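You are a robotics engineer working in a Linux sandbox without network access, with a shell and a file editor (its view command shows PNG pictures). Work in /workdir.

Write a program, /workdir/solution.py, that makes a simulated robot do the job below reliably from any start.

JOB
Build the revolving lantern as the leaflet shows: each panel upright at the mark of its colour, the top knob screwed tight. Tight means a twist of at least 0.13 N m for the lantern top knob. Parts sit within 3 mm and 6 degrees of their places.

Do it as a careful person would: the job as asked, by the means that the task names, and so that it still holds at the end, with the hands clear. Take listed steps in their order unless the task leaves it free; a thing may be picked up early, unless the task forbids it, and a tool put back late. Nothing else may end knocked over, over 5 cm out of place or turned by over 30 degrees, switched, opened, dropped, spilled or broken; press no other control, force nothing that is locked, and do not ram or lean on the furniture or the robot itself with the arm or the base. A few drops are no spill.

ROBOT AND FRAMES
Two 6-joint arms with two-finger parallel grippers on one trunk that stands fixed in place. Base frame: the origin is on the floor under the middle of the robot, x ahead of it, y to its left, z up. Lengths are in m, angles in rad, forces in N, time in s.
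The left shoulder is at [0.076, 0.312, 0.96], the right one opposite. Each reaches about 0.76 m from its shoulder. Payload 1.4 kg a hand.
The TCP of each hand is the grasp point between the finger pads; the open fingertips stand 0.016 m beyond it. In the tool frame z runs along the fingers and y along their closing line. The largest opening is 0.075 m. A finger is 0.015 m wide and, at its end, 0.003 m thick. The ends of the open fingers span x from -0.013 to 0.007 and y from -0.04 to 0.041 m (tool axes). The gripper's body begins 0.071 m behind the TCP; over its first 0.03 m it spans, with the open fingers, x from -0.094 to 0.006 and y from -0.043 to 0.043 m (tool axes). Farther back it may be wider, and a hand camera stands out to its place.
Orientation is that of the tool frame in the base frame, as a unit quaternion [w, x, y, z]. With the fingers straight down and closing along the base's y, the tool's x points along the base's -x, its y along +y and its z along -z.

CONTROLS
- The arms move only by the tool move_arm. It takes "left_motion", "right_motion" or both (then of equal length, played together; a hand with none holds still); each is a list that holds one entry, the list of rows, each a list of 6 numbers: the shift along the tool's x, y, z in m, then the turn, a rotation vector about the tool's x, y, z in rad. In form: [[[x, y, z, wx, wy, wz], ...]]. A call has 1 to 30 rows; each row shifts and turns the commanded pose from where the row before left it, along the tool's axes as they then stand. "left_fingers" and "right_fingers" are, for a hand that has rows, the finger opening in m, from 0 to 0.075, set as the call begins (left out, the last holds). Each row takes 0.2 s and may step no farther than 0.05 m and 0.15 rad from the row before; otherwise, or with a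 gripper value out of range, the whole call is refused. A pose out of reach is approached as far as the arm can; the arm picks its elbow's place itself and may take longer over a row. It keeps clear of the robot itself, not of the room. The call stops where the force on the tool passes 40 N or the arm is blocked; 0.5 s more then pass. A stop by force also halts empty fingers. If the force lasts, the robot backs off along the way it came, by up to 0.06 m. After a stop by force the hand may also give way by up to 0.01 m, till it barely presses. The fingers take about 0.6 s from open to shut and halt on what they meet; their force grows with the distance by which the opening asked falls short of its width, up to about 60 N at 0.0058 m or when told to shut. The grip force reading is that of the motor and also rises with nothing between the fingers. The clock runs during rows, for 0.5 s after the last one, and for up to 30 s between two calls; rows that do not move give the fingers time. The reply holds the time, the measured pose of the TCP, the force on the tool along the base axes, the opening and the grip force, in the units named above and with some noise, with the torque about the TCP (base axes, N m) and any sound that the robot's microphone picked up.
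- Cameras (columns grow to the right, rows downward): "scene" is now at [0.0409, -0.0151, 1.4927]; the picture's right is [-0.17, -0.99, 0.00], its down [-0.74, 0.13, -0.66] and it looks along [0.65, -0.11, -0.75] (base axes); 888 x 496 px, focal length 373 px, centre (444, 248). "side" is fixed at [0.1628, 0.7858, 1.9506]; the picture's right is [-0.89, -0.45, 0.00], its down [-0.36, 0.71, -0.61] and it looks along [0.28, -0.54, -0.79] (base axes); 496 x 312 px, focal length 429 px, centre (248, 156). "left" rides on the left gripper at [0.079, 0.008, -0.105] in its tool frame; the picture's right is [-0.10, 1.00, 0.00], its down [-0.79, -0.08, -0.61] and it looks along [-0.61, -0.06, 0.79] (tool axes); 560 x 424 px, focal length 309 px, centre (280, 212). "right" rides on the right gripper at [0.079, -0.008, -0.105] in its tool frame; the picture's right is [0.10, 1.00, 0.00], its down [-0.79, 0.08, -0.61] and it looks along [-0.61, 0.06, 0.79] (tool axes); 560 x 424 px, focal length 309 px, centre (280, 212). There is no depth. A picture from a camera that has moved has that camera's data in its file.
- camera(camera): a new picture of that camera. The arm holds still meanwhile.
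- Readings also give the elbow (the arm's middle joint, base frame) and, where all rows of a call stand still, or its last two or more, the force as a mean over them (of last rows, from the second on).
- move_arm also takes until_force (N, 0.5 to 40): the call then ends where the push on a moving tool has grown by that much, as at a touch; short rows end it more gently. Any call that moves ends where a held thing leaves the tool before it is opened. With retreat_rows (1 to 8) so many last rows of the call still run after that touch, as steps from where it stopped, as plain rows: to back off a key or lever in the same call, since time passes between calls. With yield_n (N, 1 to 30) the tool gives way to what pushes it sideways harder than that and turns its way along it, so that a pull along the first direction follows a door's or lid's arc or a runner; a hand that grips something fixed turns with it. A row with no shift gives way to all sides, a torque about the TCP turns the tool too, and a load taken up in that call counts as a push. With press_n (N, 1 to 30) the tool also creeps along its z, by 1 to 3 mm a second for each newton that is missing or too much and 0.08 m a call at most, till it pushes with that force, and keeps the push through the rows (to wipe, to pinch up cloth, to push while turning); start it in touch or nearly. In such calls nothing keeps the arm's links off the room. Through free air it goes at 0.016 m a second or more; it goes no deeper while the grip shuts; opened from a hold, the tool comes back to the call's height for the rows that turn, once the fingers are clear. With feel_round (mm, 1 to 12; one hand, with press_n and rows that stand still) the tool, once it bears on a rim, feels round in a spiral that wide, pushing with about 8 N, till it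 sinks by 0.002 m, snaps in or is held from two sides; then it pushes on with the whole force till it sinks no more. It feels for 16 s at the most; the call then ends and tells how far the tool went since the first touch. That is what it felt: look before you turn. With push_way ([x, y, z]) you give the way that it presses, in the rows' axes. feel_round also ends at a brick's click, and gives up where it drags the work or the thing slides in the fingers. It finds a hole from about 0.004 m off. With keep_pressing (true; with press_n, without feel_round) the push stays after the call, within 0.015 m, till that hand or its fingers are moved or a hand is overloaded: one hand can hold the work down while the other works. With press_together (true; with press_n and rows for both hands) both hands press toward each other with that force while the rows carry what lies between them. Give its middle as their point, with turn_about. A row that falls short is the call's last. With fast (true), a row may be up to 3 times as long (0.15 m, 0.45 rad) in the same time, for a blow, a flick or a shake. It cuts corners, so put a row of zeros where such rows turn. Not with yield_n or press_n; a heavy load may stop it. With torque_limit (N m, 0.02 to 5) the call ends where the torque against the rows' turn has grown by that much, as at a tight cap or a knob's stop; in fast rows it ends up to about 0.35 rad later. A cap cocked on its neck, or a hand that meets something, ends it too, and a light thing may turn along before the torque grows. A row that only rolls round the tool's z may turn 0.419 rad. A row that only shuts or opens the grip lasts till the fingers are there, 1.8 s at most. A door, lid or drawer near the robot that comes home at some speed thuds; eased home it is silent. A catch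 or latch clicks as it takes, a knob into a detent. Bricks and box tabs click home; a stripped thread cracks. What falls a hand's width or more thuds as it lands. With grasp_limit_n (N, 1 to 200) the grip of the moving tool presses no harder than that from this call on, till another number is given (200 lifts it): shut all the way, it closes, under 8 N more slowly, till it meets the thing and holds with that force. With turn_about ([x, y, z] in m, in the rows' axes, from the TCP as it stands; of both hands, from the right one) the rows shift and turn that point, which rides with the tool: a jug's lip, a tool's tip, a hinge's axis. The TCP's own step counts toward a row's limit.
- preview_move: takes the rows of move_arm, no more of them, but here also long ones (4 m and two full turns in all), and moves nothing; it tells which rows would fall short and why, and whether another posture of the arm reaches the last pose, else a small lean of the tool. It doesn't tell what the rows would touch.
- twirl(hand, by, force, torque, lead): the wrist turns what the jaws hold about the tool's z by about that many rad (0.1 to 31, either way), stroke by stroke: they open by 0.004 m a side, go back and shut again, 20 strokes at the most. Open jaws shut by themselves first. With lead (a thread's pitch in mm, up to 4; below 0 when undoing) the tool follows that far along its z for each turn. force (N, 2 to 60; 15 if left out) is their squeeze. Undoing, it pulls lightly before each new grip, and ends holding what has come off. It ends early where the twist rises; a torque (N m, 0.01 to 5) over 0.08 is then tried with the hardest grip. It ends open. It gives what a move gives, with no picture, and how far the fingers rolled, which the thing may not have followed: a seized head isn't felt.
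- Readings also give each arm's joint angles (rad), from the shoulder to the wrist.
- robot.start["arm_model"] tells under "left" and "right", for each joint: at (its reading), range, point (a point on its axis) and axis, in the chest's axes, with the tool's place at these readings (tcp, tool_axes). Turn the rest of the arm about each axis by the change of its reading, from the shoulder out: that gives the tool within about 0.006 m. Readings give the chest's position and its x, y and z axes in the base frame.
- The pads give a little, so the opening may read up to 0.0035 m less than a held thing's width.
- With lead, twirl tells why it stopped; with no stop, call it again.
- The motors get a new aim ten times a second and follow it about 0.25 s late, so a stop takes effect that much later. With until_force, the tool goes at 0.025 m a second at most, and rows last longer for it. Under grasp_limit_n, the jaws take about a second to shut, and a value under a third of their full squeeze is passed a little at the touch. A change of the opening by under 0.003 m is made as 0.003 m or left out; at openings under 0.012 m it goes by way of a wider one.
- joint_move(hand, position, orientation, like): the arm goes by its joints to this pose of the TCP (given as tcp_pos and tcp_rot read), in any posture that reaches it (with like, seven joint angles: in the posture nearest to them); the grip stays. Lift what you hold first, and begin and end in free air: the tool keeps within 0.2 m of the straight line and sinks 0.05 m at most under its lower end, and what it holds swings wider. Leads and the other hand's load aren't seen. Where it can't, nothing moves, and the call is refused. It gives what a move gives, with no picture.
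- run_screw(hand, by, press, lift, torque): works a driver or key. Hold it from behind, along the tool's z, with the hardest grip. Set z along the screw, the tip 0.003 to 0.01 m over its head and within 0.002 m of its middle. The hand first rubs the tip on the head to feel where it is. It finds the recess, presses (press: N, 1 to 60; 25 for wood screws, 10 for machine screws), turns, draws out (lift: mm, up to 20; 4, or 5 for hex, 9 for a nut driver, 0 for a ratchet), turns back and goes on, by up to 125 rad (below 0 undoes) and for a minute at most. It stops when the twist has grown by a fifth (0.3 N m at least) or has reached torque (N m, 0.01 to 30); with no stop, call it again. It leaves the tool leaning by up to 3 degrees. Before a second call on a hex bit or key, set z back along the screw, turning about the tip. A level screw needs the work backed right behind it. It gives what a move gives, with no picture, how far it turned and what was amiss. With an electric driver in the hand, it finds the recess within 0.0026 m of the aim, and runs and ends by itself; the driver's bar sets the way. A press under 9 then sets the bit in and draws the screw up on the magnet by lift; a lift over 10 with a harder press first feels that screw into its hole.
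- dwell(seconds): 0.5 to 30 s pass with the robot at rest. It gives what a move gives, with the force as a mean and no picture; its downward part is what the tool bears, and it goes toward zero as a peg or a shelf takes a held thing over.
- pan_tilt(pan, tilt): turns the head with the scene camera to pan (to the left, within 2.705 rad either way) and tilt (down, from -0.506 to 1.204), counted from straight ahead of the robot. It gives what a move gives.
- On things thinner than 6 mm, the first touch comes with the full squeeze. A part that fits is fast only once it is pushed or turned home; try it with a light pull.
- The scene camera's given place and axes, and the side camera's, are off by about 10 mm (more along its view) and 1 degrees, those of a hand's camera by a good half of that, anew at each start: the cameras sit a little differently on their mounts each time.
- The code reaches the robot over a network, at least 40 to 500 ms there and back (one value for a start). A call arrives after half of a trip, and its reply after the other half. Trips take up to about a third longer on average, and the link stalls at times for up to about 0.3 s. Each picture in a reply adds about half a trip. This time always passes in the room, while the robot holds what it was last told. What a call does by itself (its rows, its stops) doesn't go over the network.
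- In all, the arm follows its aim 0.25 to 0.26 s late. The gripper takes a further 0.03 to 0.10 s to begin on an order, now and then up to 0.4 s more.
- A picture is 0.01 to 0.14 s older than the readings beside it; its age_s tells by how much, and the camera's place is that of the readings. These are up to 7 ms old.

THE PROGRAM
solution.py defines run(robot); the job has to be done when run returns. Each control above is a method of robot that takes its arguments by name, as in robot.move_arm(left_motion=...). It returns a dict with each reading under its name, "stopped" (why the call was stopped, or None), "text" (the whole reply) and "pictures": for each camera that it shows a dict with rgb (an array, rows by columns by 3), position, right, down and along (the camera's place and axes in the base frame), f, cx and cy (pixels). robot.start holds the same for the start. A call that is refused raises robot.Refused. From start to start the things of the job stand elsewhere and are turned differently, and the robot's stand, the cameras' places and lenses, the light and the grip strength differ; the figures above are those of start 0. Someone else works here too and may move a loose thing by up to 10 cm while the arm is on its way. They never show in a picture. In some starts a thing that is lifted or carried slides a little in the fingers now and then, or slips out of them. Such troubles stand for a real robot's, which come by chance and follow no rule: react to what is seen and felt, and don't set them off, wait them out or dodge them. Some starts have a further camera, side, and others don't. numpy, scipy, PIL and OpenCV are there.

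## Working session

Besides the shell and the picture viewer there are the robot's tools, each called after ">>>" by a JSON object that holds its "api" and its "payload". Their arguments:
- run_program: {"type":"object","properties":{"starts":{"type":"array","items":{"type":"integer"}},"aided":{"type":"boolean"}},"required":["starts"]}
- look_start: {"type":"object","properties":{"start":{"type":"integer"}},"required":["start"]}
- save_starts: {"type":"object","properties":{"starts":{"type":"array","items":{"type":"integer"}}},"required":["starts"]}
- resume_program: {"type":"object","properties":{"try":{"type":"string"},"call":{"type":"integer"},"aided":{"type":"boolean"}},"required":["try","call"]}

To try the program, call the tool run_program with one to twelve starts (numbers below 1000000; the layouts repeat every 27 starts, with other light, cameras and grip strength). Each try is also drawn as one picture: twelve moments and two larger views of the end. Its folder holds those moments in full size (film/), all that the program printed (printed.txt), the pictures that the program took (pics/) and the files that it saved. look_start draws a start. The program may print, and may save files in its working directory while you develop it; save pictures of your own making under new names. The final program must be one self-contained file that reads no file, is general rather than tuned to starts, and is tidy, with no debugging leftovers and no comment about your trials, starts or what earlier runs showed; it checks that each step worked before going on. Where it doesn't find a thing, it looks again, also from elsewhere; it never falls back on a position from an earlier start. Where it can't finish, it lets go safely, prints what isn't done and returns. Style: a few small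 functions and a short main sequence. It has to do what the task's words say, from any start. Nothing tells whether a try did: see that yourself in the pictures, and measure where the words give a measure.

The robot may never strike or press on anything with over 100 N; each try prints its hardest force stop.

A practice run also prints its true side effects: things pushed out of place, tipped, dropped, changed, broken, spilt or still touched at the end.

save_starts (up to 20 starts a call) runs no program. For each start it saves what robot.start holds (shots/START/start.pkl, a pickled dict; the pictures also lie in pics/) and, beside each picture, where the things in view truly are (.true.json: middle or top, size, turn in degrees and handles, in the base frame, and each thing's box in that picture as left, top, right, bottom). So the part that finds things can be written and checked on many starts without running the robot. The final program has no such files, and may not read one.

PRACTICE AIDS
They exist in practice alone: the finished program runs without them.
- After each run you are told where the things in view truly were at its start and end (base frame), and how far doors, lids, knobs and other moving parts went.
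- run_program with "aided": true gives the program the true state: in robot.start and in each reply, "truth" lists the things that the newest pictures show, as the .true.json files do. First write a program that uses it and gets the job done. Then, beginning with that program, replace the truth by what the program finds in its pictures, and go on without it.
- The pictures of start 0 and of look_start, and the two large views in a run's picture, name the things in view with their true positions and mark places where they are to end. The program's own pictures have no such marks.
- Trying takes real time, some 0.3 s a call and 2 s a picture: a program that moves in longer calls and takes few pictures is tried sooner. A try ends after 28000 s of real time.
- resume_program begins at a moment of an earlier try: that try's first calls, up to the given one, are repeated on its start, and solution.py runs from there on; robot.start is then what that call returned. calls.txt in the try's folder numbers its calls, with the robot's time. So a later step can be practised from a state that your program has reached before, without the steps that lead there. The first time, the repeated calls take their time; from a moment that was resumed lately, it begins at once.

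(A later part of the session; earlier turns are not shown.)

```bash
cd /workdir; cat src/p4_vision.py src/p5_arm.py
```

```text
# ---------------------------------------------------------------- seeing

# Per material: mean and spread of log red/green, log blue/green and log brightness, against the table's.
TINTS = {
    "table": ([0.01, 0.0, -0.1], [0.05, 0.035, 0.3]),
    "red": ([0.92, -0.08, -0.35], [0.19, 0.05, 0.35]),
    "wood": ([0.43, -0.38, -0.35], [0.05, 0.07, 0.45]),
    "block": ([0.51, -0.19, -0.4], [0.05, 0.05, 0.3]),
    "brass": ([0.35, -0.54, -0.45], [0.12, 0.09, 0.35]),
    "white": ([0.28, -0.07, 0.2], [0.06, 0.06, 0.25]),
    "yellow": ([0.44, -0.72, -0.05], [0.06, 0.11, 0.3]),
    "green": ([-0.2, -0.31, -0.5], [0.14, 0.07, 0.35]),
    "blue": ([-0.12, 0.34, -0.4], [0.12, 0.1, 0.35]),
    "grey": ([0.25, -0.02, -0.85], [0.06, 0.045, 0.3]),
    "other": ([0.4, -0.1, -0.3], [0.6, 0.5, 1.2]),
}
GOLDEN = [M["wood"], M["brass"], M["yellow"]]


def likeness(tint):
    """Per material, how much each pixel looks like it."""
    looks = []
    for mean, spread in TINTS.values():
        d2 = (((tint - np.float32(mean)) / np.float32(spread)) ** 2).sum(-1)
        looks.append((1 + d2 / 8) ** -5.5 / np.prod(spread))
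    looks = np.array(looks, np.float32)
    looks /= looks.sum(0)
    wood, brass, yellow = looks[GOLDEN]
    looks[GOLDEN] = wood + 0.7 * brass, brass + 0.7 * (wood + yellow), yellow + 0.7 * brass
    return looks


def sample(image, pixels):
    """The image's values at these places; the middle of its first pixel is (0.5, 0.5)."""
    xy = (pixels.reshape(len(pixels), -1, 2) - 0.5).astype(np.float32)
    values = cv2.remap(image, xy, None, cv2.INTER_LINEAR, borderMode=cv2.BORDER_REPLICATE)
    return values.reshape(pixels.shape[:-1] + image.shape[2:])


def camera_pose(picture):
    axes = np.array([picture["right"], picture["down"], picture["along"]]).T
    return frame(Rotation.from_matrix(axes).as_matrix(), picture["position"])


class View:
    """A picture, the place of its camera and how much each pixel looks like each material."""

    def __init__(self, picture, pose, earlier_tint=None):
        self.image, self.pose = picture["rgb"].astype(np.float32), pose
        self.f, self.centre = picture["f"], np.array([picture["cx"], picture["cy"]])
        self.size = np.array(self.image.shape[1::-1])
        logs = np.log(cv2.GaussianBlur(self.image, (0, 0), 0.6) + 10)
        tint = np.dstack([logs[..., 0] - logs[..., 1], logs[..., 2] - logs[..., 1], logs.mean(2)])
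        self.table_tint = self.find_table_tint(tint, earlier_tint)
        self.looks = likeness(tint - self.table_tint)

    def find_table_tint(self, tint, earlier):
        pixels = np.mgrid[4:self.size[0]:8, 4:self.size[1]:8].reshape(2, -1).T
        spots = self.on_level(pixels, TABLE)
        values = tint[pixels[:, 1], pixels[:, 0]][(np.abs(spots[:, :2] - [0.55, 0]) < [0.3, 0.55]).all(1)]
        teal = values[(values[:, 0] < -0.08) & (np.abs(values[:, 1]) < 0.22) & (values[:, 2] > 4)]
        if len(teal) < 100 and earlier is not None:
            return earlier
        return np.median(teal, axis=0) if len(teal) else np.array([-0.26, 0, 4.95])

    @property
    def eye(self):
        return self.pose[:3, 3]

    def project(self, points):
        local = (points - self.eye) @ self.pose[:3, :3]
        return local[..., :2] / np.maximum(local[..., 2:], 0.01) * self.f + self.centre

    def rays(self, pixels):
        return unit(np.c_[(pixels - self.centre) / self.f, np.ones(len(pixels))]) @ self.pose[:3, :3].T

    def on_level(self, pixels, height):
        rays = self.rays(pixels)
        return self.eye + rays * ((height - self.eye[2]) / np.minimum(rays[:, 2:], -1e-3))

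    def inside(self, pixels, border=3):
        return ((pixels > border) & (pixels < self.size - border)).all(-1)

    def unexplained(self, bodies):
        """The looks, with what these bodies account for made to look like the table."""
        looks = self.looks.copy()
        for body in bodies:
            for material, points in body.shape.solids:
                points = apply(body.pose, points)
                if ((points - self.eye) @ self.pose[:3, 2]).min() > 0.02:
                    outline = cv2.convexHull(self.project(points).round().astype(np.int32))
                    for m in {M[material], *GOLDEN, M["white" if body.name in MARKS else material]}:
                        cv2.fillConvexPoly(looks[m], outline, 0)
                        cv2.polylines(looks[m], [outline], True, 0, 3)
        looks[M["table"]] = np.minimum(looks[M["table"]] + (self.looks - looks).sum(0), 1)
        return looks

    def read(self, looks, points, materials):
        """How much the places of these points look like their materials; nothing outside the picture."""
        pixels = self.project(points)
        x, y = np.moveaxis(np.clip(pixels, 0, self.size - 1).astype(int), -1, 0)
        return looks[materials, y, x] * self.inside(pixels, 0)

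    def stencil(self, bodies, others=(), across=16):
        """A grid of points over the bodies as they would show: points, materials, which are on them and which beside."""
        pixels = np.clip(self.project(np.vstack([apply(b.pose, b.shape.corners) for b in bodies])),
                         -self.size, 2 * self.size)
        low, high = pixels.min(0), pixels.max(0)
        step = max(np.sqrt(np.prod(high - low)) / across, 1)
        grid = np.mgrid[low[0] - 1.5 * step:high[0] + 2 * step:step, low[1] - 1.5 * step:high[1] + 2 * step:step]
        rays = self.rays(grid.reshape(2, -1).T)
        depth, material, owner = cast([*bodies, *others], self.eye, rays)
        on = (owner >= 0) & (owner < len(bodies))
        beside = cv2.dilate(on.reshape(grid.shape[1:]).astype(np.uint8), np.ones((3, 3))).ravel().astype(bool) & ~on
        depth[beside] = np.median(depth[on]) if on.any() else 1
        keep = on | beside
        return self.eye + rays[keep] * depth[keep, None], material[keep], on[keep], beside[keep]

    def agreement(self, bodies, others, materials=MATERIALS[:-1]):
        """How much the picture looks like the bodies where it should show these materials, and at how many points."""
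        points, material, on, _ = self.stencil(bodies, others, across=60)
        use = on & np.isin(material, [M[name] for name in materials]) & self.inside(self.project(points))
        return self.read(self.looks, points[use], material[use]).sum() / max(use.sum(), 1), use.sum()


class Outline:
    """The points of the bodies' edges that a view should show, and the materials on their two sides."""

    def __init__(self, view, bodies, others, creases=False):
        rows = []
        for number, body in enumerate(bodies):
            shape, T = body.shape, body.pose
            sights = unit(apply(inverse(T), view.eye) - shape.points)
            facing = np.einsum("nsk,nk->ns", shape.sides, sights) > 0
            use = (facing[:, 0] != facing[:, 1]) | facing.all(1) & shape.sharp & creases
            use &= ~shape.flat.any(1) | (np.abs((shape.flat * sights).sum(1)) > 0.2)
            ways = shape.tangents[use] * shape.length[use, None]
            rows.append(np.c_[apply(T, shape.points[use]), ways @ T[:3, :3].T, np.full(use.sum(), number)])
        rows = np.vstack(rows)
        rows = rows[view.inside(view.project(rows[:, :3])) & ((rows[:, :3] - view.eye) @ view.pose[:3, 2] > 0.02)]
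        points, pixels = rows[:, :3], view.project(rows[:, :3])
        along = view.project(points + rows[:, 3:6]) - pixels
        normals = unit(along)[:, ::-1] * [1, -1]
        rays = view.rays(np.vstack([pixels, pixels - 1.2 * normals, pixels + 1.2 * normals]))
        depth, material, owner = (a.reshape(3, -1) for a in cast(bodies + others, view.eye, rays))
        distance = norm(points - view.eye)
        own = (owner[1:] >= 0) & (owner[1:] < len(bodies))
        clear = (depth[0] > distance - 1 * MM) & (own | (depth[1:] > distance - 1 * MM)).all(0)
        keep = clear & own.any(0) & (creases | (material[1] != material[2]))
        self.view, self.points, self.pixels, self.normals = view, points[keep], pixels[keep], normals[keep]
        self.bodies, self.number = bodies, rows[keep, 6].astype(int)
        self.material, self.own = material[1:, keep], own[:, keep] & (material[1:, keep] != M["other"])
        self.weight = np.minimum(norm(along[keep]) / 4, 1) * np.where(self.material[0] == self.material[1], 0.3, 1)

    def measure(self, reach):
        """Score each place across each edge point: is an edge there, with the right materials beside it?"""
        steps = np.arange(-reach - 2, reach + 2.1, 0.5)
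        lines = self.pixels[:, None] + self.normals[:, None] * steps[:, None]
        tangents = self.normals[:, None, ::-1] * [1, -1]
        colours = sum(sample(self.view.image, lines + t * tangents) for t in (-1.2, 0, 1.2)) / 3
        change = norm(colours[:, 5:-3] - colours[:, 3:-5])
        step = np.zeros(change.shape)
        for side in (0, 1):
            for material in np.unique(self.material[side, self.own[side]]):
                rows = self.own[side] & (self.material[side] == material)
                look = sample(self.view.looks[material], lines[rows])
                near = np.maximum(*((look[:, :-8], look[:, 2:-6]), (look[:, 8:], look[:, 6:-2]))[side])
                far = (look[:, 8:], look[:, :-8])[side]
                behind = self.material[1 - side, rows, None]
                contrast = np.where(behind == material, far, 1 - np.where(behind == M["other"], 0.6, 0.85) * far)
                step[rows] += near * contrast / self.own[:, rows].sum(0)[:, None]
        peak = np.pad((change[:, 1:-1] >= change[:, :-2]) & (change[:, 1:-1] > change[:, 2:]), ((0, 0), (1, 1)))
        before, after = np.roll(change, 1, 1), np.roll(change, -1, 1)
        self.offsets = steps[4:-4] + peak * 0.25 * (after - before) / (2 * change - before - after + 1e-6)
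        self.scores = peak * step * change / (change + 12)

    def motion(self, play):
        """How far each point moves across its edge, in pixels, as the play's things shift and turn."""
        local = apply(inverse(self.view.pose), self.points)
        slope = np.c_[self.normals, -(self.normals * local[:, :2]).sum(1) / local[:, 2]] * self.view.f / local[:, 2:]
        slope = slope @ self.view.pose[:3, :3].T @ play.pivot[:3, :3]
        moved = np.array([(body in play.bodies()) - (self.view in play.things) for body in self.bodies])
        return np.c_[slope, np.cross(apply(inverse(play.pivot), self.points), slope)] * moved[self.number, None]


class Play(namedtuple("Play", "things pivot spread")):
    """How far some bodies or views may be off together, along and about the pivot frame's axes (mm, degrees)."""

    def bodies(self):
        return [body for thing in self.things if isinstance(thing, Body) for body in thing.family()]


class Match(namedtuple("Match", "found shown information")):
    """Per body, how much of its edges a fit has found and how much should show; and how well the plays are known."""

    def share(self, *bodies):
        return sum(self.found[body] for body in bodies) / (self.count(*bodies) + 1)

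    def count(self, *bodies):
        return sum(self.shown[body] for body in bodies)


def fit(views, plays, world, reaches=(12, 5, 2.5, 2), fixed=()):
    """Move things within their plays till their edges, and those of the fixed bodies, lie on the views' edges."""
    bodies = list(dict.fromkeys([*fixed, *(body for play in plays for body in play.bodies())]))
    others = [body for body in world if body not in bodies]
    prior = np.diag(np.ravel([play.spread * np.repeat([MM, DEG], 3) for play in plays]) ** -2)
    so_far, found, shown, information = np.zeros(len(prior)), [0] * len(bodies), [0] * len(bodies), 0 * prior
    for reach in reaches:
        outlines = [o for o in (Outline(v, bodies, others, creases=reach <= 2) for v in views) if len(o.points)]
        if not outlines:
            break
        for outline in outlines:
            outline.measure(reach)
        J = np.vstack([np.hstack([outline.motion(play) for play in plays]) for outline in outlines])
        offsets, scores, weight, number = (np.concatenate([getattr(outline, name) for outline in outlines])
                                           for name in ("offsets", "scores", "weight", "number"))
        d = np.zeros(len(prior))
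        for width in np.geomspace(reach * 0.6, max(reach * 0.12, 0.5), 8):
            vote = scores ** 2 * np.exp(-0.5 * ((offsets - (J @ d)[:, None]) / width) ** 2)
            w = weight * vote.sum(1) / (vote.sum(1) + 0.05) / max(width, 0.7) ** 2
            aim = (vote * offsets).sum(1) / (vote.sum(1) + 1e-9)
            information = J.T @ (J * w[:, None])
            d = np.linalg.solve(information + prior, J.T @ (w * aim) - prior @ so_far)
        hit = ((scores > 0.15) & (np.abs(offsets - (J @ d)[:, None]) < 1)).any(1)
        found, shown = np.bincount(number, weight * hit, len(bodies)), np.bincount(number, weight, len(bodies))
        so_far += d
        for play, step in zip(plays, d.reshape(-1, 6)):
            for thing in play.things:
                thing.pose = play.pivot @ nudge(step) @ inverse(play.pivot) @ thing.pose
    return Match(dict(zip(bodies, found)), dict(zip(bodies, shown)), information)


def on_table(body, spread=(15, 15, 1.5, 0.5, 0.5, 15)):
    return Play([body], frame(p=body.middle), spread)


def resting(shape, R, spot, level=TABLE):
    """The pose of a shape that lies so turned on a level, with its middle over the spot."""
    return frame(R, np.r_[spot[:2] - (R @ shape.middle)[:2], level - (shape.corners @ R[2]).min()])


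def likely_poses(view, body, looks, turns, low, high):
    """Where on the table, between two corners, the picture looks like the body: scores and poses, best first."""
    size = np.sort(np.ptp(body.shape.corners, axis=0))[1]
    main, found = body.shape.material[0], []
    step = np.clip(size / 10, 2.5 * MM, 10 * MM)
    spots = np.mgrid[low[0]:high[0]:step, low[1]:high[1]:step].reshape(2, -1).T
    spots = np.c_[spots, np.full(len(spots), TABLE + min(size / 2, 12 * MM))]
    blur = max(view.f * size / norm(spots.mean(0) - view.eye) / 6, 0.5)
    seen = cv2.GaussianBlur(looks[list(set(body.shape.material) - {M["other"]})].sum(0), (0, 0), blur)
    spots = spots[view.read(seen[None], spots, 0) > 0.15]
    tiles = np.round(spots[:, :2] / (0.2 * (view.eye[2] - TABLE)))
    for tile in np.unique(tiles, axis=0):
        near = spots[(tiles == tile).all(1)] * [1, 1, 0]
        for R in turns:
            body.pose = resting(body.shape, R, near.mean(0))
            points, material, on, beside = view.stencil(body.family())
            solid = on & (material != M["other"])
            points = points + (near - near.mean(0))[:, None]
            within, around = (mask / max(mask.sum(), 1) for mask in (solid, beside))
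            scores = view.read(looks, points, np.where(solid, material, main)) @ (within - 0.5 * around)
            scores *= 0.3 + 0.7 * view.read(looks, points, M["table"]) @ around
            found.append((scores.max(), resting(body.shape, R, near[scores.argmax()])))
    return sorted(found, key=lambda item: -item[0])


def search(view, body, world, turns, low, high):
    """Put the body where the view shows it best, and tell how well it fits there, from 0 to 1."""
    before, tried, best = body.pose, [], (0, body.pose)
    looks = view.unexplained([other for other in world if other not in body.family()])
    for score, pose in likely_poses(view, body, looks, turns, low, high):
        if score < 0.1 or len(tried) == 4:
            break
        if all(norm(pose[:3, 3] - other[:3, 3]) > 0.015 or norm(gap(pose, other)[3:]) > 20 * DEG for other in tried):
            tried.append(pose)
            body.pose = pose
            share = fit([view], [on_table(body)], world).share(*body.family())
            best = max(best, (np.sqrt(share * score), body.pose), key=lambda item: item[0])
    body.pose = best[1] if best[0] else before
    return best[0]


# ---------------------------------------------------------------- an arm

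# Joints: swing, shoulder, elbow, wrist pitch, wrist swing, roll.
LOWEST = np.array([-2.2, -1.2, 0.42, -1.535, -1.535, -2.059])
HIGHEST = np.array([2.2, 2.05, 2.7, 1.535, 1.535, 2.059])
MOST_TRIM = np.repeat([0.015, 0.03], 3)
FOREARM, CRANK = np.hypot(0.245, 0.06), np.arctan2(0.06, 0.245)


def chain(root, q):
    """The frames of the upper arm, the forearm, the wrist and the tool at these joint angles."""
    swing, shoulder, elbow, pitch, side, roll = np.moveaxis(q, -1, 0)
    upper = frame(rz(swing), root) @ frame(ry(shoulder), (0.02, 0, 0))
    fore = upper @ frame(ry(elbow - CRANK), (0, 0, 0.264))
    wrist = fore @ frame(ry(pitch + CRANK), (0, 0, FOREARM))
    return upper, fore, wrist, wrist @ frame(rx(-side) @ rz(roll), (0, 0, 0.074)) @ frame(p=(0.044, 0, 0.1663))


def joints(root, T):
    """The joint angles for these poses of the tool. Out of reach, the elbow is straight."""
    centre = apply(T, np.array([-0.044, 0, -0.1663])) - root
    swing = heading(centre)
    R = rz(-swing) @ T[..., :3, :3]
    pitch = np.arctan2(R[..., 0, 2], R[..., 2, 2]) % (2 * np.pi)
    out, high = norm(centre[..., :2]) - 0.02 - 0.074 * np.sin(pitch), centre[..., 2] - 0.074 * np.cos(pitch)
    bend = np.arccos(np.clip((out ** 2 + high ** 2 - 0.264 ** 2 - FOREARM ** 2) / (2 * 0.264 * FOREARM), -1, 1))
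    shoulder = np.arctan2(out, high) - np.arctan2(FOREARM * np.sin(bend), 0.264 + FOREARM * np.cos(bend))
    return np.stack([swing, shoulder, bend + CRANK, pitch - shoulder - bend - CRANK,
                     np.arcsin(np.clip(R[..., 1, 2], -1, 1)), np.arctan2(R[..., 1, 0], R[..., 1, 1])], -1)


def rows_through(start, poses, step):
    """The rows that lead the commanded pose from start through the poses in straight lines."""
    rows = []
    for pose in poses:
        d = gap(start, pose)
        count = int(max(norm(d[:3]) / step, norm(d[3:]) / min(4 * step, 0.14))) + 1
        rows += [[*map(float, turn(-d[3:] * i / count) @ d[:3] / count), *map(float, d[3:] / count)]
                 for i in range(count)]
        start = pose
    return rows


class Arm:
    """One arm. Its poses are true ones: the readings are put right by the joints' offsets."""

    def __init__(self, robot, name):
        self.robot, self.name, self.root = robot, name, np.array([0.06, 0.3 * SIDE[name], 0.96])
        self.offsets, self.trim = np.zeros(6), np.zeros(6)
        self.parking = np.array([SIDE[name], -0.15, 1.75, 1.42, 0, 0])
        self.hand = Body("hand", palm_shape(SIDE[name]))
        self.fingers = [Body("finger", FINGERS[side], parent=self.hand) for side in (1, -1)]
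        self.knuckles = [Body("knuckle", KNUCKLE, parent=self.hand) for _ in (1, -1)]
        self.links = [Body("link", shape) for shape in LINKS]
        self.held, self.held_width = None, 0
        self.note(robot.start)
        self.aim = self.reading
        self.mount = inverse(self.reading) @ camera_pose(robot.start["pictures"][name])

    @property
    def pose(self):
        return self.hand.pose

    def bodies(self):
        return self.hand.family() + self.links

    def note(self, reply):
        """Take in the readings of a reply."""
        swing, shoulder, _, elbow, pitch, side, roll = reply[f"{self.name}_joint angles"]
        s = SIDE[self.name]
        T = chain(self.root, np.array([-s * swing, shoulder, elbow, pitch, s * (side - np.pi / 2), -s * roll]))[-1]
        self.width = reply[f"{self.name}_gripper_width"]
        self.stand_at(frame(T[:3, :3], reply[f"{self.name}_tcp_pos"]))

    def stand_at(self, reading):
        self.reading, self.q = reading, joints(self.root, reading) + self.offsets
        for body, T in zip(self.links + [self.hand], chain(self.root, self.q)):
            body.pose = T
        self.spread_fingers(self.width)

    def spread_fingers(self, width):
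        for finger, knuckle, side in zip(self.fingers, self.knuckles, (1, -1)):
            finger.local = frame(p=(0, side * width / 2, 0))
            knuckle.local = frame(p=(0, side * (width / 2 + 0.012), 0))

    def leeway(self, T):
        """How far the joints are from their limits at these poses; below zero is out of reach."""
        q = joints(self.root, T) - self.offsets
        return np.minimum(q - LOWEST, HIGHEST - q).min(-1)

    def clearance(self, q, obstacles, limit, slack=0.0, loaded=True):
        """How near the arm, with its load or without, comes to the obstacles, the table and the trunk, per row of angles.

        The fingers count as so much farther off as slack tells.
        """
        frames, nearest = chain(self.root, q), np.full(len(q), limit)
        riders = self.hand.family() if loaded else [self.hand, *self.fingers, *self.knuckles]
        riders = [(body, frames[-1] @ inverse(self.pose) @ body.pose) for body in riders]
        for body, T in riders + list(zip(self.links[1:], frames[1:])):
            corners, shape, bonus = apply(T, body.shape.corners), body.shape, slack * (body in self.fingers)
            trunk = np.maximum(corners[..., 0] - 0.14, corners[..., 2] - 0.9)
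            nearest = np.minimum(nearest, np.minimum(corners[..., 2] - TABLE, trunk).min(1) + bonus)
            reach = norm(shape.corners - shape.middle).max() + limit
            near = np.isfinite(obstacles.query(apply(T, shape.middle), distance_upper_bound=reach)[0]) & (nearest > 0)
            if near.any():
                distance = obstacles.query(apply(T[near], shape.skin), distance_upper_bound=limit)[0].min(1)
                nearest[near] = np.minimum(nearest[near], distance + bonus)
        return nearest

    def skin_at(self, T):
        """Points on the arm and what it holds, if the tool were at this pose."""
        now = self.reading
        self.stand_at(chain(self.root, joints(self.root, T) - self.offsets)[-1])
        points = skin(self.bodies())
        self.stand_at(now)
        return points

    def between(self, a, b, step):
        """Joint angles from a to b, so close that no part of the hand goes much over step from one to the next."""
        ends = chain(self.root, np.array([a, b]))[-1]
        d = gap(*ends)
        return np.linspace(a, b, int(max(norm(d[:3]), 0.2 * norm(d[3:]), 0.15 * np.abs(b - a).max()) / step) + 2)

    def route(self, goal, obstacles, margin):
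        """A short chain of joint angles from here to the goal pose that keeps clear of the obstacles, or None."""
        ends, random = np.array([self.q, joints(self.root, goal)]), np.random.default_rng(0)
        room = self.clearance(ends, obstacles, margin)
        spread = random.uniform(0.05, 0.5, (300, 1)) * [0.6, 1, 1, 1, 0.5, 0.7]
        nodes = ends[0] + random.uniform(-0.3, 1.3, (300, 1)).clip(0, 1) * (ends[1] - ends[0])
        nodes += spread * (random.normal(size=(300, 6)) - [0, 0.8, 0, 0, 0, 0])
        nodes = nodes[(np.minimum(nodes - LOWEST, HIGHEST - nodes) > 0.07).all(1)]

        def free(a, b):
            q = self.between(a, b, 0.012)
            places = chain(self.root, np.vstack([ends, q]))[-1][:, :3, 3]
            allowed = (0.8 * room + 0.15 * norm(places[2:, None] - places[:2])).min(1)
            return (self.clearance(q, obstacles, margin) >= np.minimum(allowed, margin * 0.99)).all()

        if free(*ends):
            return list(ends)
        nodes = np.vstack([ends, nodes[self.clearance(nodes, obstacles, margin) >= margin][:90]])
        cost, checked = norm((nodes[:, None] - nodes) * [4, 4, 3, 2, 2, 1]) + 0.3, set()
        for _ in range(400):
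            length, before = dijkstra(cost, indices=1, return_predecessors=True)
            if not np.isfinite(length[0]):
                break
            path = [0]
            while path[-1] != 1:
                path.append(before[path[-1]])
            for i, j in zip(path, path[1:]):
                if (i, j) not in checked and not free(nodes[i], nodes[j]):
                    cost[i, j] = cost[j, i] = 0
                    break
                checked.add((i, j))
            else:
                return list(nodes[path])
        return None

    def follow(self, poses, step=0.03, fingers=None, rest=0, **options):
        """Lead the tool through the poses. Raises Trouble if it is stopped or loses what it holds."""
        aims = chain(self.root, joints(self.root, np.array(poses)) - self.offsets)[-1]
        aims = frame(turn(self.trim[3:]) @ aims[:, :3, :3], aims[:, :3, 3] + self.trim[:3])
        rows = rows_through(self.aim, aims, step) + [[0.0] * 6] * rest
        if fingers is not None:
            options[f"{self.name}_fingers"] = float(np.clip(fingers, 0, 0.075))
        for first in range(0, len(rows), 30):
            reply = self.robot.move_arm(**{f"{self.name}_motion": [rows[first:first + 30]]}, **options)
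            self.note(reply)
            lost = self.held and self.width < self.held_width - 2 * MM
            if lost or reply["stopped"] or "short" in reply["text"]:
                print(reply["text"].split("head pan")[-1])  # dev
                self.aim, self.trim = self.reading, np.zeros(6)
                if lost:
                    raise Lost(self.give(), "has slipped out of the fingers")
                raise Trouble(f"the {self.name} arm stopped: {reply['stopped'] or 'out of reach'}")
        self.aim = aims[-1]

    def pass_through(self, route, **options):
        """Follow a chain of joint angles."""
        q = np.vstack([self.between(a, b, 0.04)[1:] for a, b in zip(route, route[1:])])
        self.trim = np.zeros(6)
        self.follow(chain(self.root, q)[-1], 0.045, **options)

    def line(self, T, step=0.015, **options):
        """Go to the pose in a straight line."""
        self.follow([T], step, **options)

    def settle(self, T, within=1 * MM, way=-UP, tries=4):
        """Ease up to the pose along this way, and again, making up for what the soft joints lag, till it is near."""
        for n in range(tries):
            self.follow([shifted(T, -0.009 * way), T], 0.004)
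            lever = self.held.pose[:3, 3] - self.pose[:3, 3] if self.held else np.zeros(3)
            miss = np.r_[T[:3, 3] - self.pose[:3, 3], self.pose[:3, :3] @ gap(self.pose, T)[3:]]
            tip = miss[:3] + np.cross(miss[3:], lever)
            near = norm(tip * [1, 1, 0.6]) < within
            self.trim = np.clip(self.trim + miss * (0.3 if near else 0.9 / (1 + 0.5 * n)), -MOST_TRIM, MOST_TRIM)
            if near:
                return

    def set_fingers(self, width, force=200):
        reply = self.robot.move_arm(**{f"{self.name}_motion": [[[0.0] * 6]],
                                       f"{self.name}_fingers": float(np.clip(width, 0, 0.075))}, grasp_limit_n=force)
        self.note(reply)

    def take(self, part):
        part.attach(self.hand)
        self.held, self.held_width = part, self.width

    def give(self, parent=None):
        """Note that what was held is held no more."""
        part, self.held = self.held, None
        if part:
            part.attach(parent)
        return part
```

```bash
cd /workdir; cat src/p6_cell.py
```

```text
# ---------------------------------------------------------------- the workplace

STANDING, LYING = np.eye(3)[None], rz(degrees(0, 360, 30)) @ ry(-np.pi / 2)
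TURNS = {"base": rz(degrees(0, 90, 10)), "stand": rz(degrees(0, 180, 10)), "rack": rz(degrees(0, 180, 10)),
         "leaflet": rz(degrees(-20, 21, 10)), "roof": rz(degrees(0, 90, 10)), "drum": STANDING, "light": STANDING,
         "knob": np.vstack([LYING, STANDING])}
HOLDERS = ("base", "stand", "rack")
TABLE_TOP = np.array([[0.2, -0.62], [0.98, 0.62]])
WIDE, NEAR = (40, 20, 10, 5, 2.5, 2), (14, 7, 3.5, 2, 2)
LOOSE = {"post": (0.2, 0.2, 0.2, 0.7, 0.7, 0.7), "panel": (0.5, 0.5, 0.2, 2, 0.2, 0.5)}


def kind(part):
    return "panel" if part.name in MARKS else part.name.split()[0]


def rattle(block):
    """The plays of the parts that stand loosely in a block."""
    return [Play([part], part.pose, LOOSE[kind(part)]) for part in block.children if block.name != "base"]


def unhidden(eyes, points, hiders):
    """Per eye, which share of the points it sees past the hiders."""
    return np.array([(cast(hiders, eye, unit(points - eye))[0] > norm(points - eye)).mean() for eye in eyes])


class Cell:
    """The robot and what it knows of the things on the table."""

    def __init__(self, robot):
        self.robot, self.arms = robot, [Arm(robot, name) for name in SIDE]
        self.things, self.homes, self.lost, self.tints, self.head_error = {}, {}, [], {}, np.eye(4)
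        self.random, self.table_edge, self.rack_drawn = np.random.default_rng(0), TABLE_TOP[0, 0], 0

    def world(self):
        return list(dict.fromkeys([*self.things.values(), *(body for arm in self.arms for body in arm.bodies())]))

    def loose(self):
        """The things that rest on the table itself."""
        return [body for body in self.things.values() if not body.parent and body.name != "leaflet"]

    def apart_from(self, body):
        return [other for other in self.things.values() if other not in body.family()]

    def obstacles(self, arm, *more):
        """All that the arm has to keep clear of."""
        own = arm.bodies()
        return cKDTree(np.vstack([skin([body for body in self.world() if body not in own]), *more]))

    def nearest_arm(self, body):
        return min(self.arms, key=lambda arm: norm(arm.root - body.middle))

    def view(self, arm=None):
        """A new picture from the arm's camera, or from the head's."""
        name = arm.name if arm else "scene"
        picture = self.robot.camera(camera=name)["pictures"][name]
        pose = arm.pose @ arm.mount if arm else self.head_error @ camera_pose(picture)
        view = View(picture, pose, self.tints.get(name))
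        self.tints[name] = view.table_tint
        return view

    def travel(self, arm, goal, margin=0.015, **options):
        route = arm.route(goal, self.obstacles(arm), margin)
        if route is None:
            raise Trouble(f"the {arm.name} arm finds no free way")
        arm.pass_through(route, **options)

    def make_room(self, arm=None):
        """Park the arms, but for this one."""
        for other in self.arms:
            if other is not arm and np.abs(other.q - other.parking).max() > 0.15:
                self.travel(other, chain(other.root, other.parking)[-1], 0.025)

    def vantages(self, arm, point, near, far, margin, *more):
        """Poses of the tool, clear of things, from which its camera sees the point."""
        uniform, count = self.random.uniform, 12000
        ways = unit(self.random.normal(size=(count, 3)) * [1, 1, 0] + UP * uniform(0.3, 2, (count, 1)))
        R = rz(heading(ways)) @ ry(np.pi + np.arccos(ways[:, 2])) @ rz(uniform(-np.pi, np.pi, count)) @ ry(0.39)
        T = frame(R, point + ways * uniform(near, far, (count, 1)) - R @ arm.mount[:3, 3])
        T = T[(arm.leeway(T) > 0.1) & (norm(T[:, :2, 3] - arm.root[:2]) > 0.2) & (T[:, 0, 3] > 0.18)]
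        obstacles, free = self.obstacles(arm, *more), T[:0]
        for batch in np.array_split(T, len(T) // 150 + 1):
            if len(batch) and len(free) < 25:
                free = np.vstack([free, batch[arm.clearance(joints(arm.root, batch), obstacles, margin) >= margin]])
        return free

    def refit(self, view, body, spread=(15, 15, 1.5, 0.5, 0.5, 15), reaches=WIDE[1:]):
        """Fit a thing on the table to the view. The match, or None if it is not about where it was."""
        before = [(part, part.local) for part in body.family()]
        match = fit([view], [on_table(body, spread)], self.world(), reaches)
        if rattle(body):
            match = fit([view], [on_table(body, (3, 3, 1.5, 0.5, 0.5, 3)), *rattle(body)], self.world(), (12, 6, 3, 2))
        self.share = match.share(*body.family())  # dev
        if match.share(*body.family()) > (0.3 if body.name == "knob" else 0.5) and match.count(*body.family()) > 12:
            return match
        for part, local in before:
            part.local = local
        return None

    def search(self, view, body, reach):
        """Put a thing where the view shows it best, within this reach of where it was. True if it fits there."""
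        before = body.pose
        turns = np.vstack([TURNS.get(body.name, LYING), LYING[:12 * (body.name in ("light", "drum"))]])
        if body.name in HOLDERS:
            turns = rz(heading(before[:3, 0]) + degrees(-40, 41, 10))
        corners = np.clip(body.middle[:2] + [[-reach], [reach]], *TABLE_TOP)
        if search(view, body, self.world(), turns, *corners) < 0.3:
            body.pose = before
        return body.pose is not before


# ---------------------------------------------------------------- finding things

def tell_panels(cell, view, rack):
    scores = []
    for panel in rack.children:
        others = [body for body in cell.world() + rack.family() if body is not panel]
        scores.append({colour: view.agreement([Body(colour, SHAPES[colour], panel.pose)], others, [colour])[0]
                       for colour in MARKS})
    order = max(itertools.permutations(MARKS), key=lambda order: sum(s[c] for s, c in zip(scores, order)))
    for panel, colour in zip(rack.children, order):
        panel.name, panel.shape = colour, SHAPES[colour]


def tell_marks(cell, view, base):
    """Turn the base's model by quarters till its marks have the colours that the picture shows."""
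    others = [body for body in cell.world() if body is not base]
    base.pose = max(base.pose @ frame(rz(degrees(0, 360, 90))), key=lambda T: view.agreement(
        [Body("base", base.shape, T)], others, ["yellow", "green", "blue"])[0])


def discover(cell, view):
    """Find what is not yet known of the kit, anywhere on the table; a block is found with the parts in it."""
    for name in [name for name in TURNS if name not in cell.things]:
        body = Body(name, SHAPES[name])
        for k in range(4):
            if name == "stand":
                Body(f"post {k + 1}", SHAPES["post"], frame(p=((k - 1.5) * 48 * MM, 0, 10 * MM)), body)
            if name == "rack":
                Body("panel", SHAPES["other"], frame(p=(0, (k - 1.5) * 50 * MM, 6 * MM)), body)
        if search(view, body, cell.world() + body.children, TURNS[name], *TABLE_TOP) > 0.3:
            if name == "rack":
                tell_panels(cell, view, body)
            if name == "base":
                tell_marks(cell, view, body)
            cell.things.update({part.name: part for part in body.family()})


def find_table_edge(view):
    """How far ahead the table begins."""
    x, y = np.mgrid[0.1:0.5:0.002, -0.4:0.4:0.01]
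    table = view.read(view.looks, np.dstack([x, y, 0 * x + TABLE]), M["table"]) > 0.5
    table = cv2.morphologyEx(table.astype(np.uint8), cv2.MORPH_OPEN, np.ones((7, 1)))
    return np.median(x[table.argmax(0), 0]) + 0.012


def close_views(cell, body, elevation=0.8):
    """Pictures of a thing from close by, taken with a free hand, each from another side."""
    arms = sorted((arm for arm in cell.arms if not arm.held), key=lambda arm: norm(arm.root - body.middle))
    for attempt, arm in enumerate([arms[0], arms[0], arms[-1]]):
        cell.make_room(arm)
        poses = cell.vantages(arm, body.middle, 0.22 + 0.04 * attempt, 0.36 + 0.06 * attempt, 0.04)
        if len(poses):
            eyes = (poses @ arm.mount)[:, :3, 3]
            cost = np.abs(unit(eyes - body.middle)[:, 2] - elevation) + norm(eyes - body.middle)
            cost += (-0.1 if attempt else 0.1) * norm(joints(arm.root, poses) - arm.q)
            cost -= 3 * unhidden(eyes, apply(body.pose, body.shape.corners[::3]), cell.apart_from(body))
            cell.travel(arm, poses[cost.argmin()], 0.03, fingers=0.075, rest=1)
            yield cell.view(arm)


def wide_views(cell):
    """Pictures of the whole table: from the head, and then from each free hand, high up."""
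    cell.make_room()
    yield cell.view()
    for arm, y in itertools.product(cell.arms, (0.3, -0.05)):
        poses = cell.vantages(arm, np.array([0.52, y * SIDE[arm.name], TABLE]), 0.4, 0.55, 0.05)
        poses = poses[poses[:, 2, 3] > TABLE + 0.23]
        if len(poses) and not arm.held:
            cell.make_room(arm)
            cell.travel(arm, poses[(poses @ arm.mount)[:, 2, 2].argmin()], 0.04, fingers=0.075, rest=1)
            yield cell.view(arm)


def inspect(cell, body):
    """Find a thing round where it was, from close by. True if it is found."""
    for view in close_views(cell, body):
        before = body.pose
        found = cell.search(view, body, 0.12) and cell.refit(view, body) or cell.refit(view, body)
        print(" inspect", body.name, bool(found), round(cell.share, 2), show(gap(before, body.pose)))  # dev
        debug(cell, view, f"inspect {body.name}")  # dev
        if found:
            return True
        body.pose = before
    return False


def find_again(cell, body):
    """Find a thing that may have moved: round where it was, else anywhere on the table."""
    if not (inspect(cell, body) or any(cell.search(view, body, 1.5) and inspect(cell, body) for view in wide_views(cell))):
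        raise Trouble(f"the {body.name} is nowhere to be seen")


def look_over(cell):
    """See from the head whether all is where it was, and have a close look at what is not."""
    cell.make_room()
    view, moved = cell.view(), []
    for body in cell.loose():
        before = body.pose
        match = fit([view], [on_table(body, (3, 3, 1, 0.3, 0.3, 2))], cell.world(), (5, 3, 2))
        shift, body.pose = norm(body.pose[:3, 3] - before[:3, 3]), before
        if match.count(*body.family()) > 4 and (match.share(*body.family()) < 0.3 or shift > 0.015):
            moved.append(body)
        print(f" [{body.name} {match.share(*body.family()):.2f}/{match.count(*body.family()):.0f} {shift * 1e3:.0f}]", end="")  # dev
    print()  # dev
    debug(cell, view, "look over")  # dev
    for body in moved:
        find_again(cell, body)


# ---------------------------------------------------------------- getting ready

def solve_calibration(cell, shots, mounts):
    """The base's pose, and per arm the joints' offsets and the camera's shift, that make all pictures agree."""
    hands, angles, seen, weights = map(np.array, zip(*shots))
    roots, guess = np.array([arm.root for arm in cell.arms]), cell.things["base"].pose

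    def unpack(x):
        base = frame(rz(heading(guess[:3, 0]) + x[-1]), [*guess[:2, 3] + x[-3:-1], TABLE])
        return base, *x[:-3].reshape(2, 2, 6)

    def misses(x):
        base, offsets, shifts = unpack(x)
        placed = np.array([mount for mount, _ in mounts]) @ nudge(shifts)
        cameras = chain(roots[hands], angles + offsets[hands])[-1] @ placed[hands]
        return np.concatenate([np.ravel(offsets / [0.01, 0.02, 0.02, 0.03, 0.02, 0.07]),
                               *(weight @ shift for (_, weight), shift in zip(mounts, shifts)),
                               np.einsum("nij,nj->ni", weights, gap(cameras @ seen, base)).ravel()])

    result = least_squares(misses, np.zeros(27), loss="soft_l1", f_scale=2, x_scale=0.01)
    return np.abs(result.fun).max(), *unpack(result.x)


def whitener(information, floor):
    """The matrix that turns a miss into standard deviations; floor (mm, degrees) is what a fit can't do better than."""
    covariance = 0.25 * np.linalg.inv(information + np.eye(6)) + np.diag(np.repeat(np.multiply(floor, [MM, DEG]), 3) ** 2)
    return np.linalg.cholesky(np.linalg.inv(covariance)).T


def find_mount(arm, view):
    """Where the camera truly sits on the hand, by the fingers in its picture, and how well that is known."""
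    play = Play([view], view.pose, (4, 4, 9, 0.4, 0.4, 0.4))
    match = fit([view], [play], arm.bodies(), (30, 15, 8, 4, 2.5), fixed=arm.fingers)
    prior = np.diag((play.spread * np.repeat([MM, DEG], 3)) ** -2)
    return inverse(arm.pose) @ view.pose, whitener(match.information + prior / 4, (0.3, 0.02))


def varied(arm, poses, count):
    """So many of the poses, as unlike each other as can be, in an order that keeps the way short."""
    q = joints(arm.root, poses) * [2, 2, 2, 1, 1, 0.6]
    chosen, tour = [np.argmin(norm(joints(arm.root, poses) - arm.q))], []
    while len(chosen) < count:
        chosen.append(np.argmax(norm(q[:, None] - q[chosen]).min(1)))
    while chosen:
        tour.append(chosen.pop(np.argmin(norm(q[chosen] - q[tour[-1]])) if tour else 0))
    return poses[tour]


def calibrate(cell):
    """Look at the base from several sides with each hand, to learn how the readings differ from the truth."""
    base, shots = cell.things["base"], []
    mounts = [(arm.mount, np.eye(6) * 100) for arm in cell.arms]
    for k, arm in enumerate(cell.arms):
        cell.make_room(arm)
        for n, pose in enumerate(varied(arm, cell.vantages(arm, base.pose[:3, 3] + 0.04 * UP, 0.26, 0.44, 0.055), 5)):
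            cell.travel(arm, pose, 0.045, fingers=0.075, rest=1)
            view, before = cell.view(arm), base.middle
            if n == 0:
                mounts[k] = find_mount(arm, view)
                arm.mount = mounts[k][0]
            match = cell.refit(view, base, (25, 25, 25, 4, 4, 5), WIDE)
            debug(cell, view, "calibrate")  # dev
            if not match or norm(base.middle - before) > 0.045:
                raise Trouble("the base is not to be seen where it was")
            to_middle = np.kron(np.eye(2), base.pose[:3, :3])
            to_middle[:3, 3:] = np.cross(base.pose[:3, :3].T, base.middle - base.pose[:3, 3]).T
            weight = whitener(to_middle.T @ match.information @ to_middle, (1, 0.15))
            shots.append((k, arm.q - arm.offsets, inverse(view.pose) @ base.pose, weight))
            worst, pose, offsets, shifts = solve_calibration(cell, shots, mounts)
            if worst > 7:
                raise Trouble("the pictures of the base contradict each other")
            base.pose = pose
            for one, offset, shift, (mount, _) in zip(cell.arms, offsets, shifts, mounts):
                one.offsets, one.mount = offset, mount @ nudge(shift)
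                one.stand_at(one.reading)
    print("calibration", worst.round(1), [(arm.offsets / DEG).round(1) for arm in cell.arms], base.pose[:3, 3], heading(base.pose[:3, 0]) / DEG)  # dev


def calibrate_head(cell, bodies):
    """Learn how the head's camera truly sits, by bodies whose places are known."""
    cell.make_room()
    view = cell.view()
    before = view.pose
    for _ in range(2):
        fit([view], [Play([view], view.pose, (10, 10, 15, 1, 1, 1))], cell.world(), WIDE[1:], fixed=bodies)
    cell.head_error = view.pose @ inverse(before) @ cell.head_error
    print("head", show(gap(before, view.pose)))  # dev
    return view


def raise_arms(cell):
    """Swing the arms up and aside, and turn the head to the table."""
    for arm in cell.arms:
        raised = np.minimum(arm.q + [0, -0.2, 0, 0.05, 0, 0], HIGHEST - 0.06)
        arm.pass_through([arm.q, raised, arm.parking])
    cell.robot.pan_tilt(pan=0, tilt=1.0)


def discover_all(cell, names):
    """Look the table over, from more and more places, till these things are found."""
    for view in wide_views(cell):
        discover(cell, view)
        debug(cell, view, "survey")  # dev
        if names <= cell.things.keys():
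            return
    raise Trouble(f"not to be seen: {', '.join(names - cell.things.keys())}")


def survey(cell):
    """Find the kit, and calibrate the arms and the cameras by it."""
    cell.things = {}
    discover_all(cell, {"base"})
    calibrate(cell)
    calibrate_head(cell, [cell.things["base"]])
    cell.things = {"base": cell.things["base"]}
    discover_all(cell, TURNS.keys() - {"leaflet"})
    for body in cell.loose()[1:]:
        find_again(cell, body)
    cell.homes = {body: (body.parent, body.local) for body in cell.things.values()}
    view = calibrate_head(cell, [body for body in cell.things.values() if body.name != "leaflet"])
    cell.table_edge = find_table_edge(view)
```

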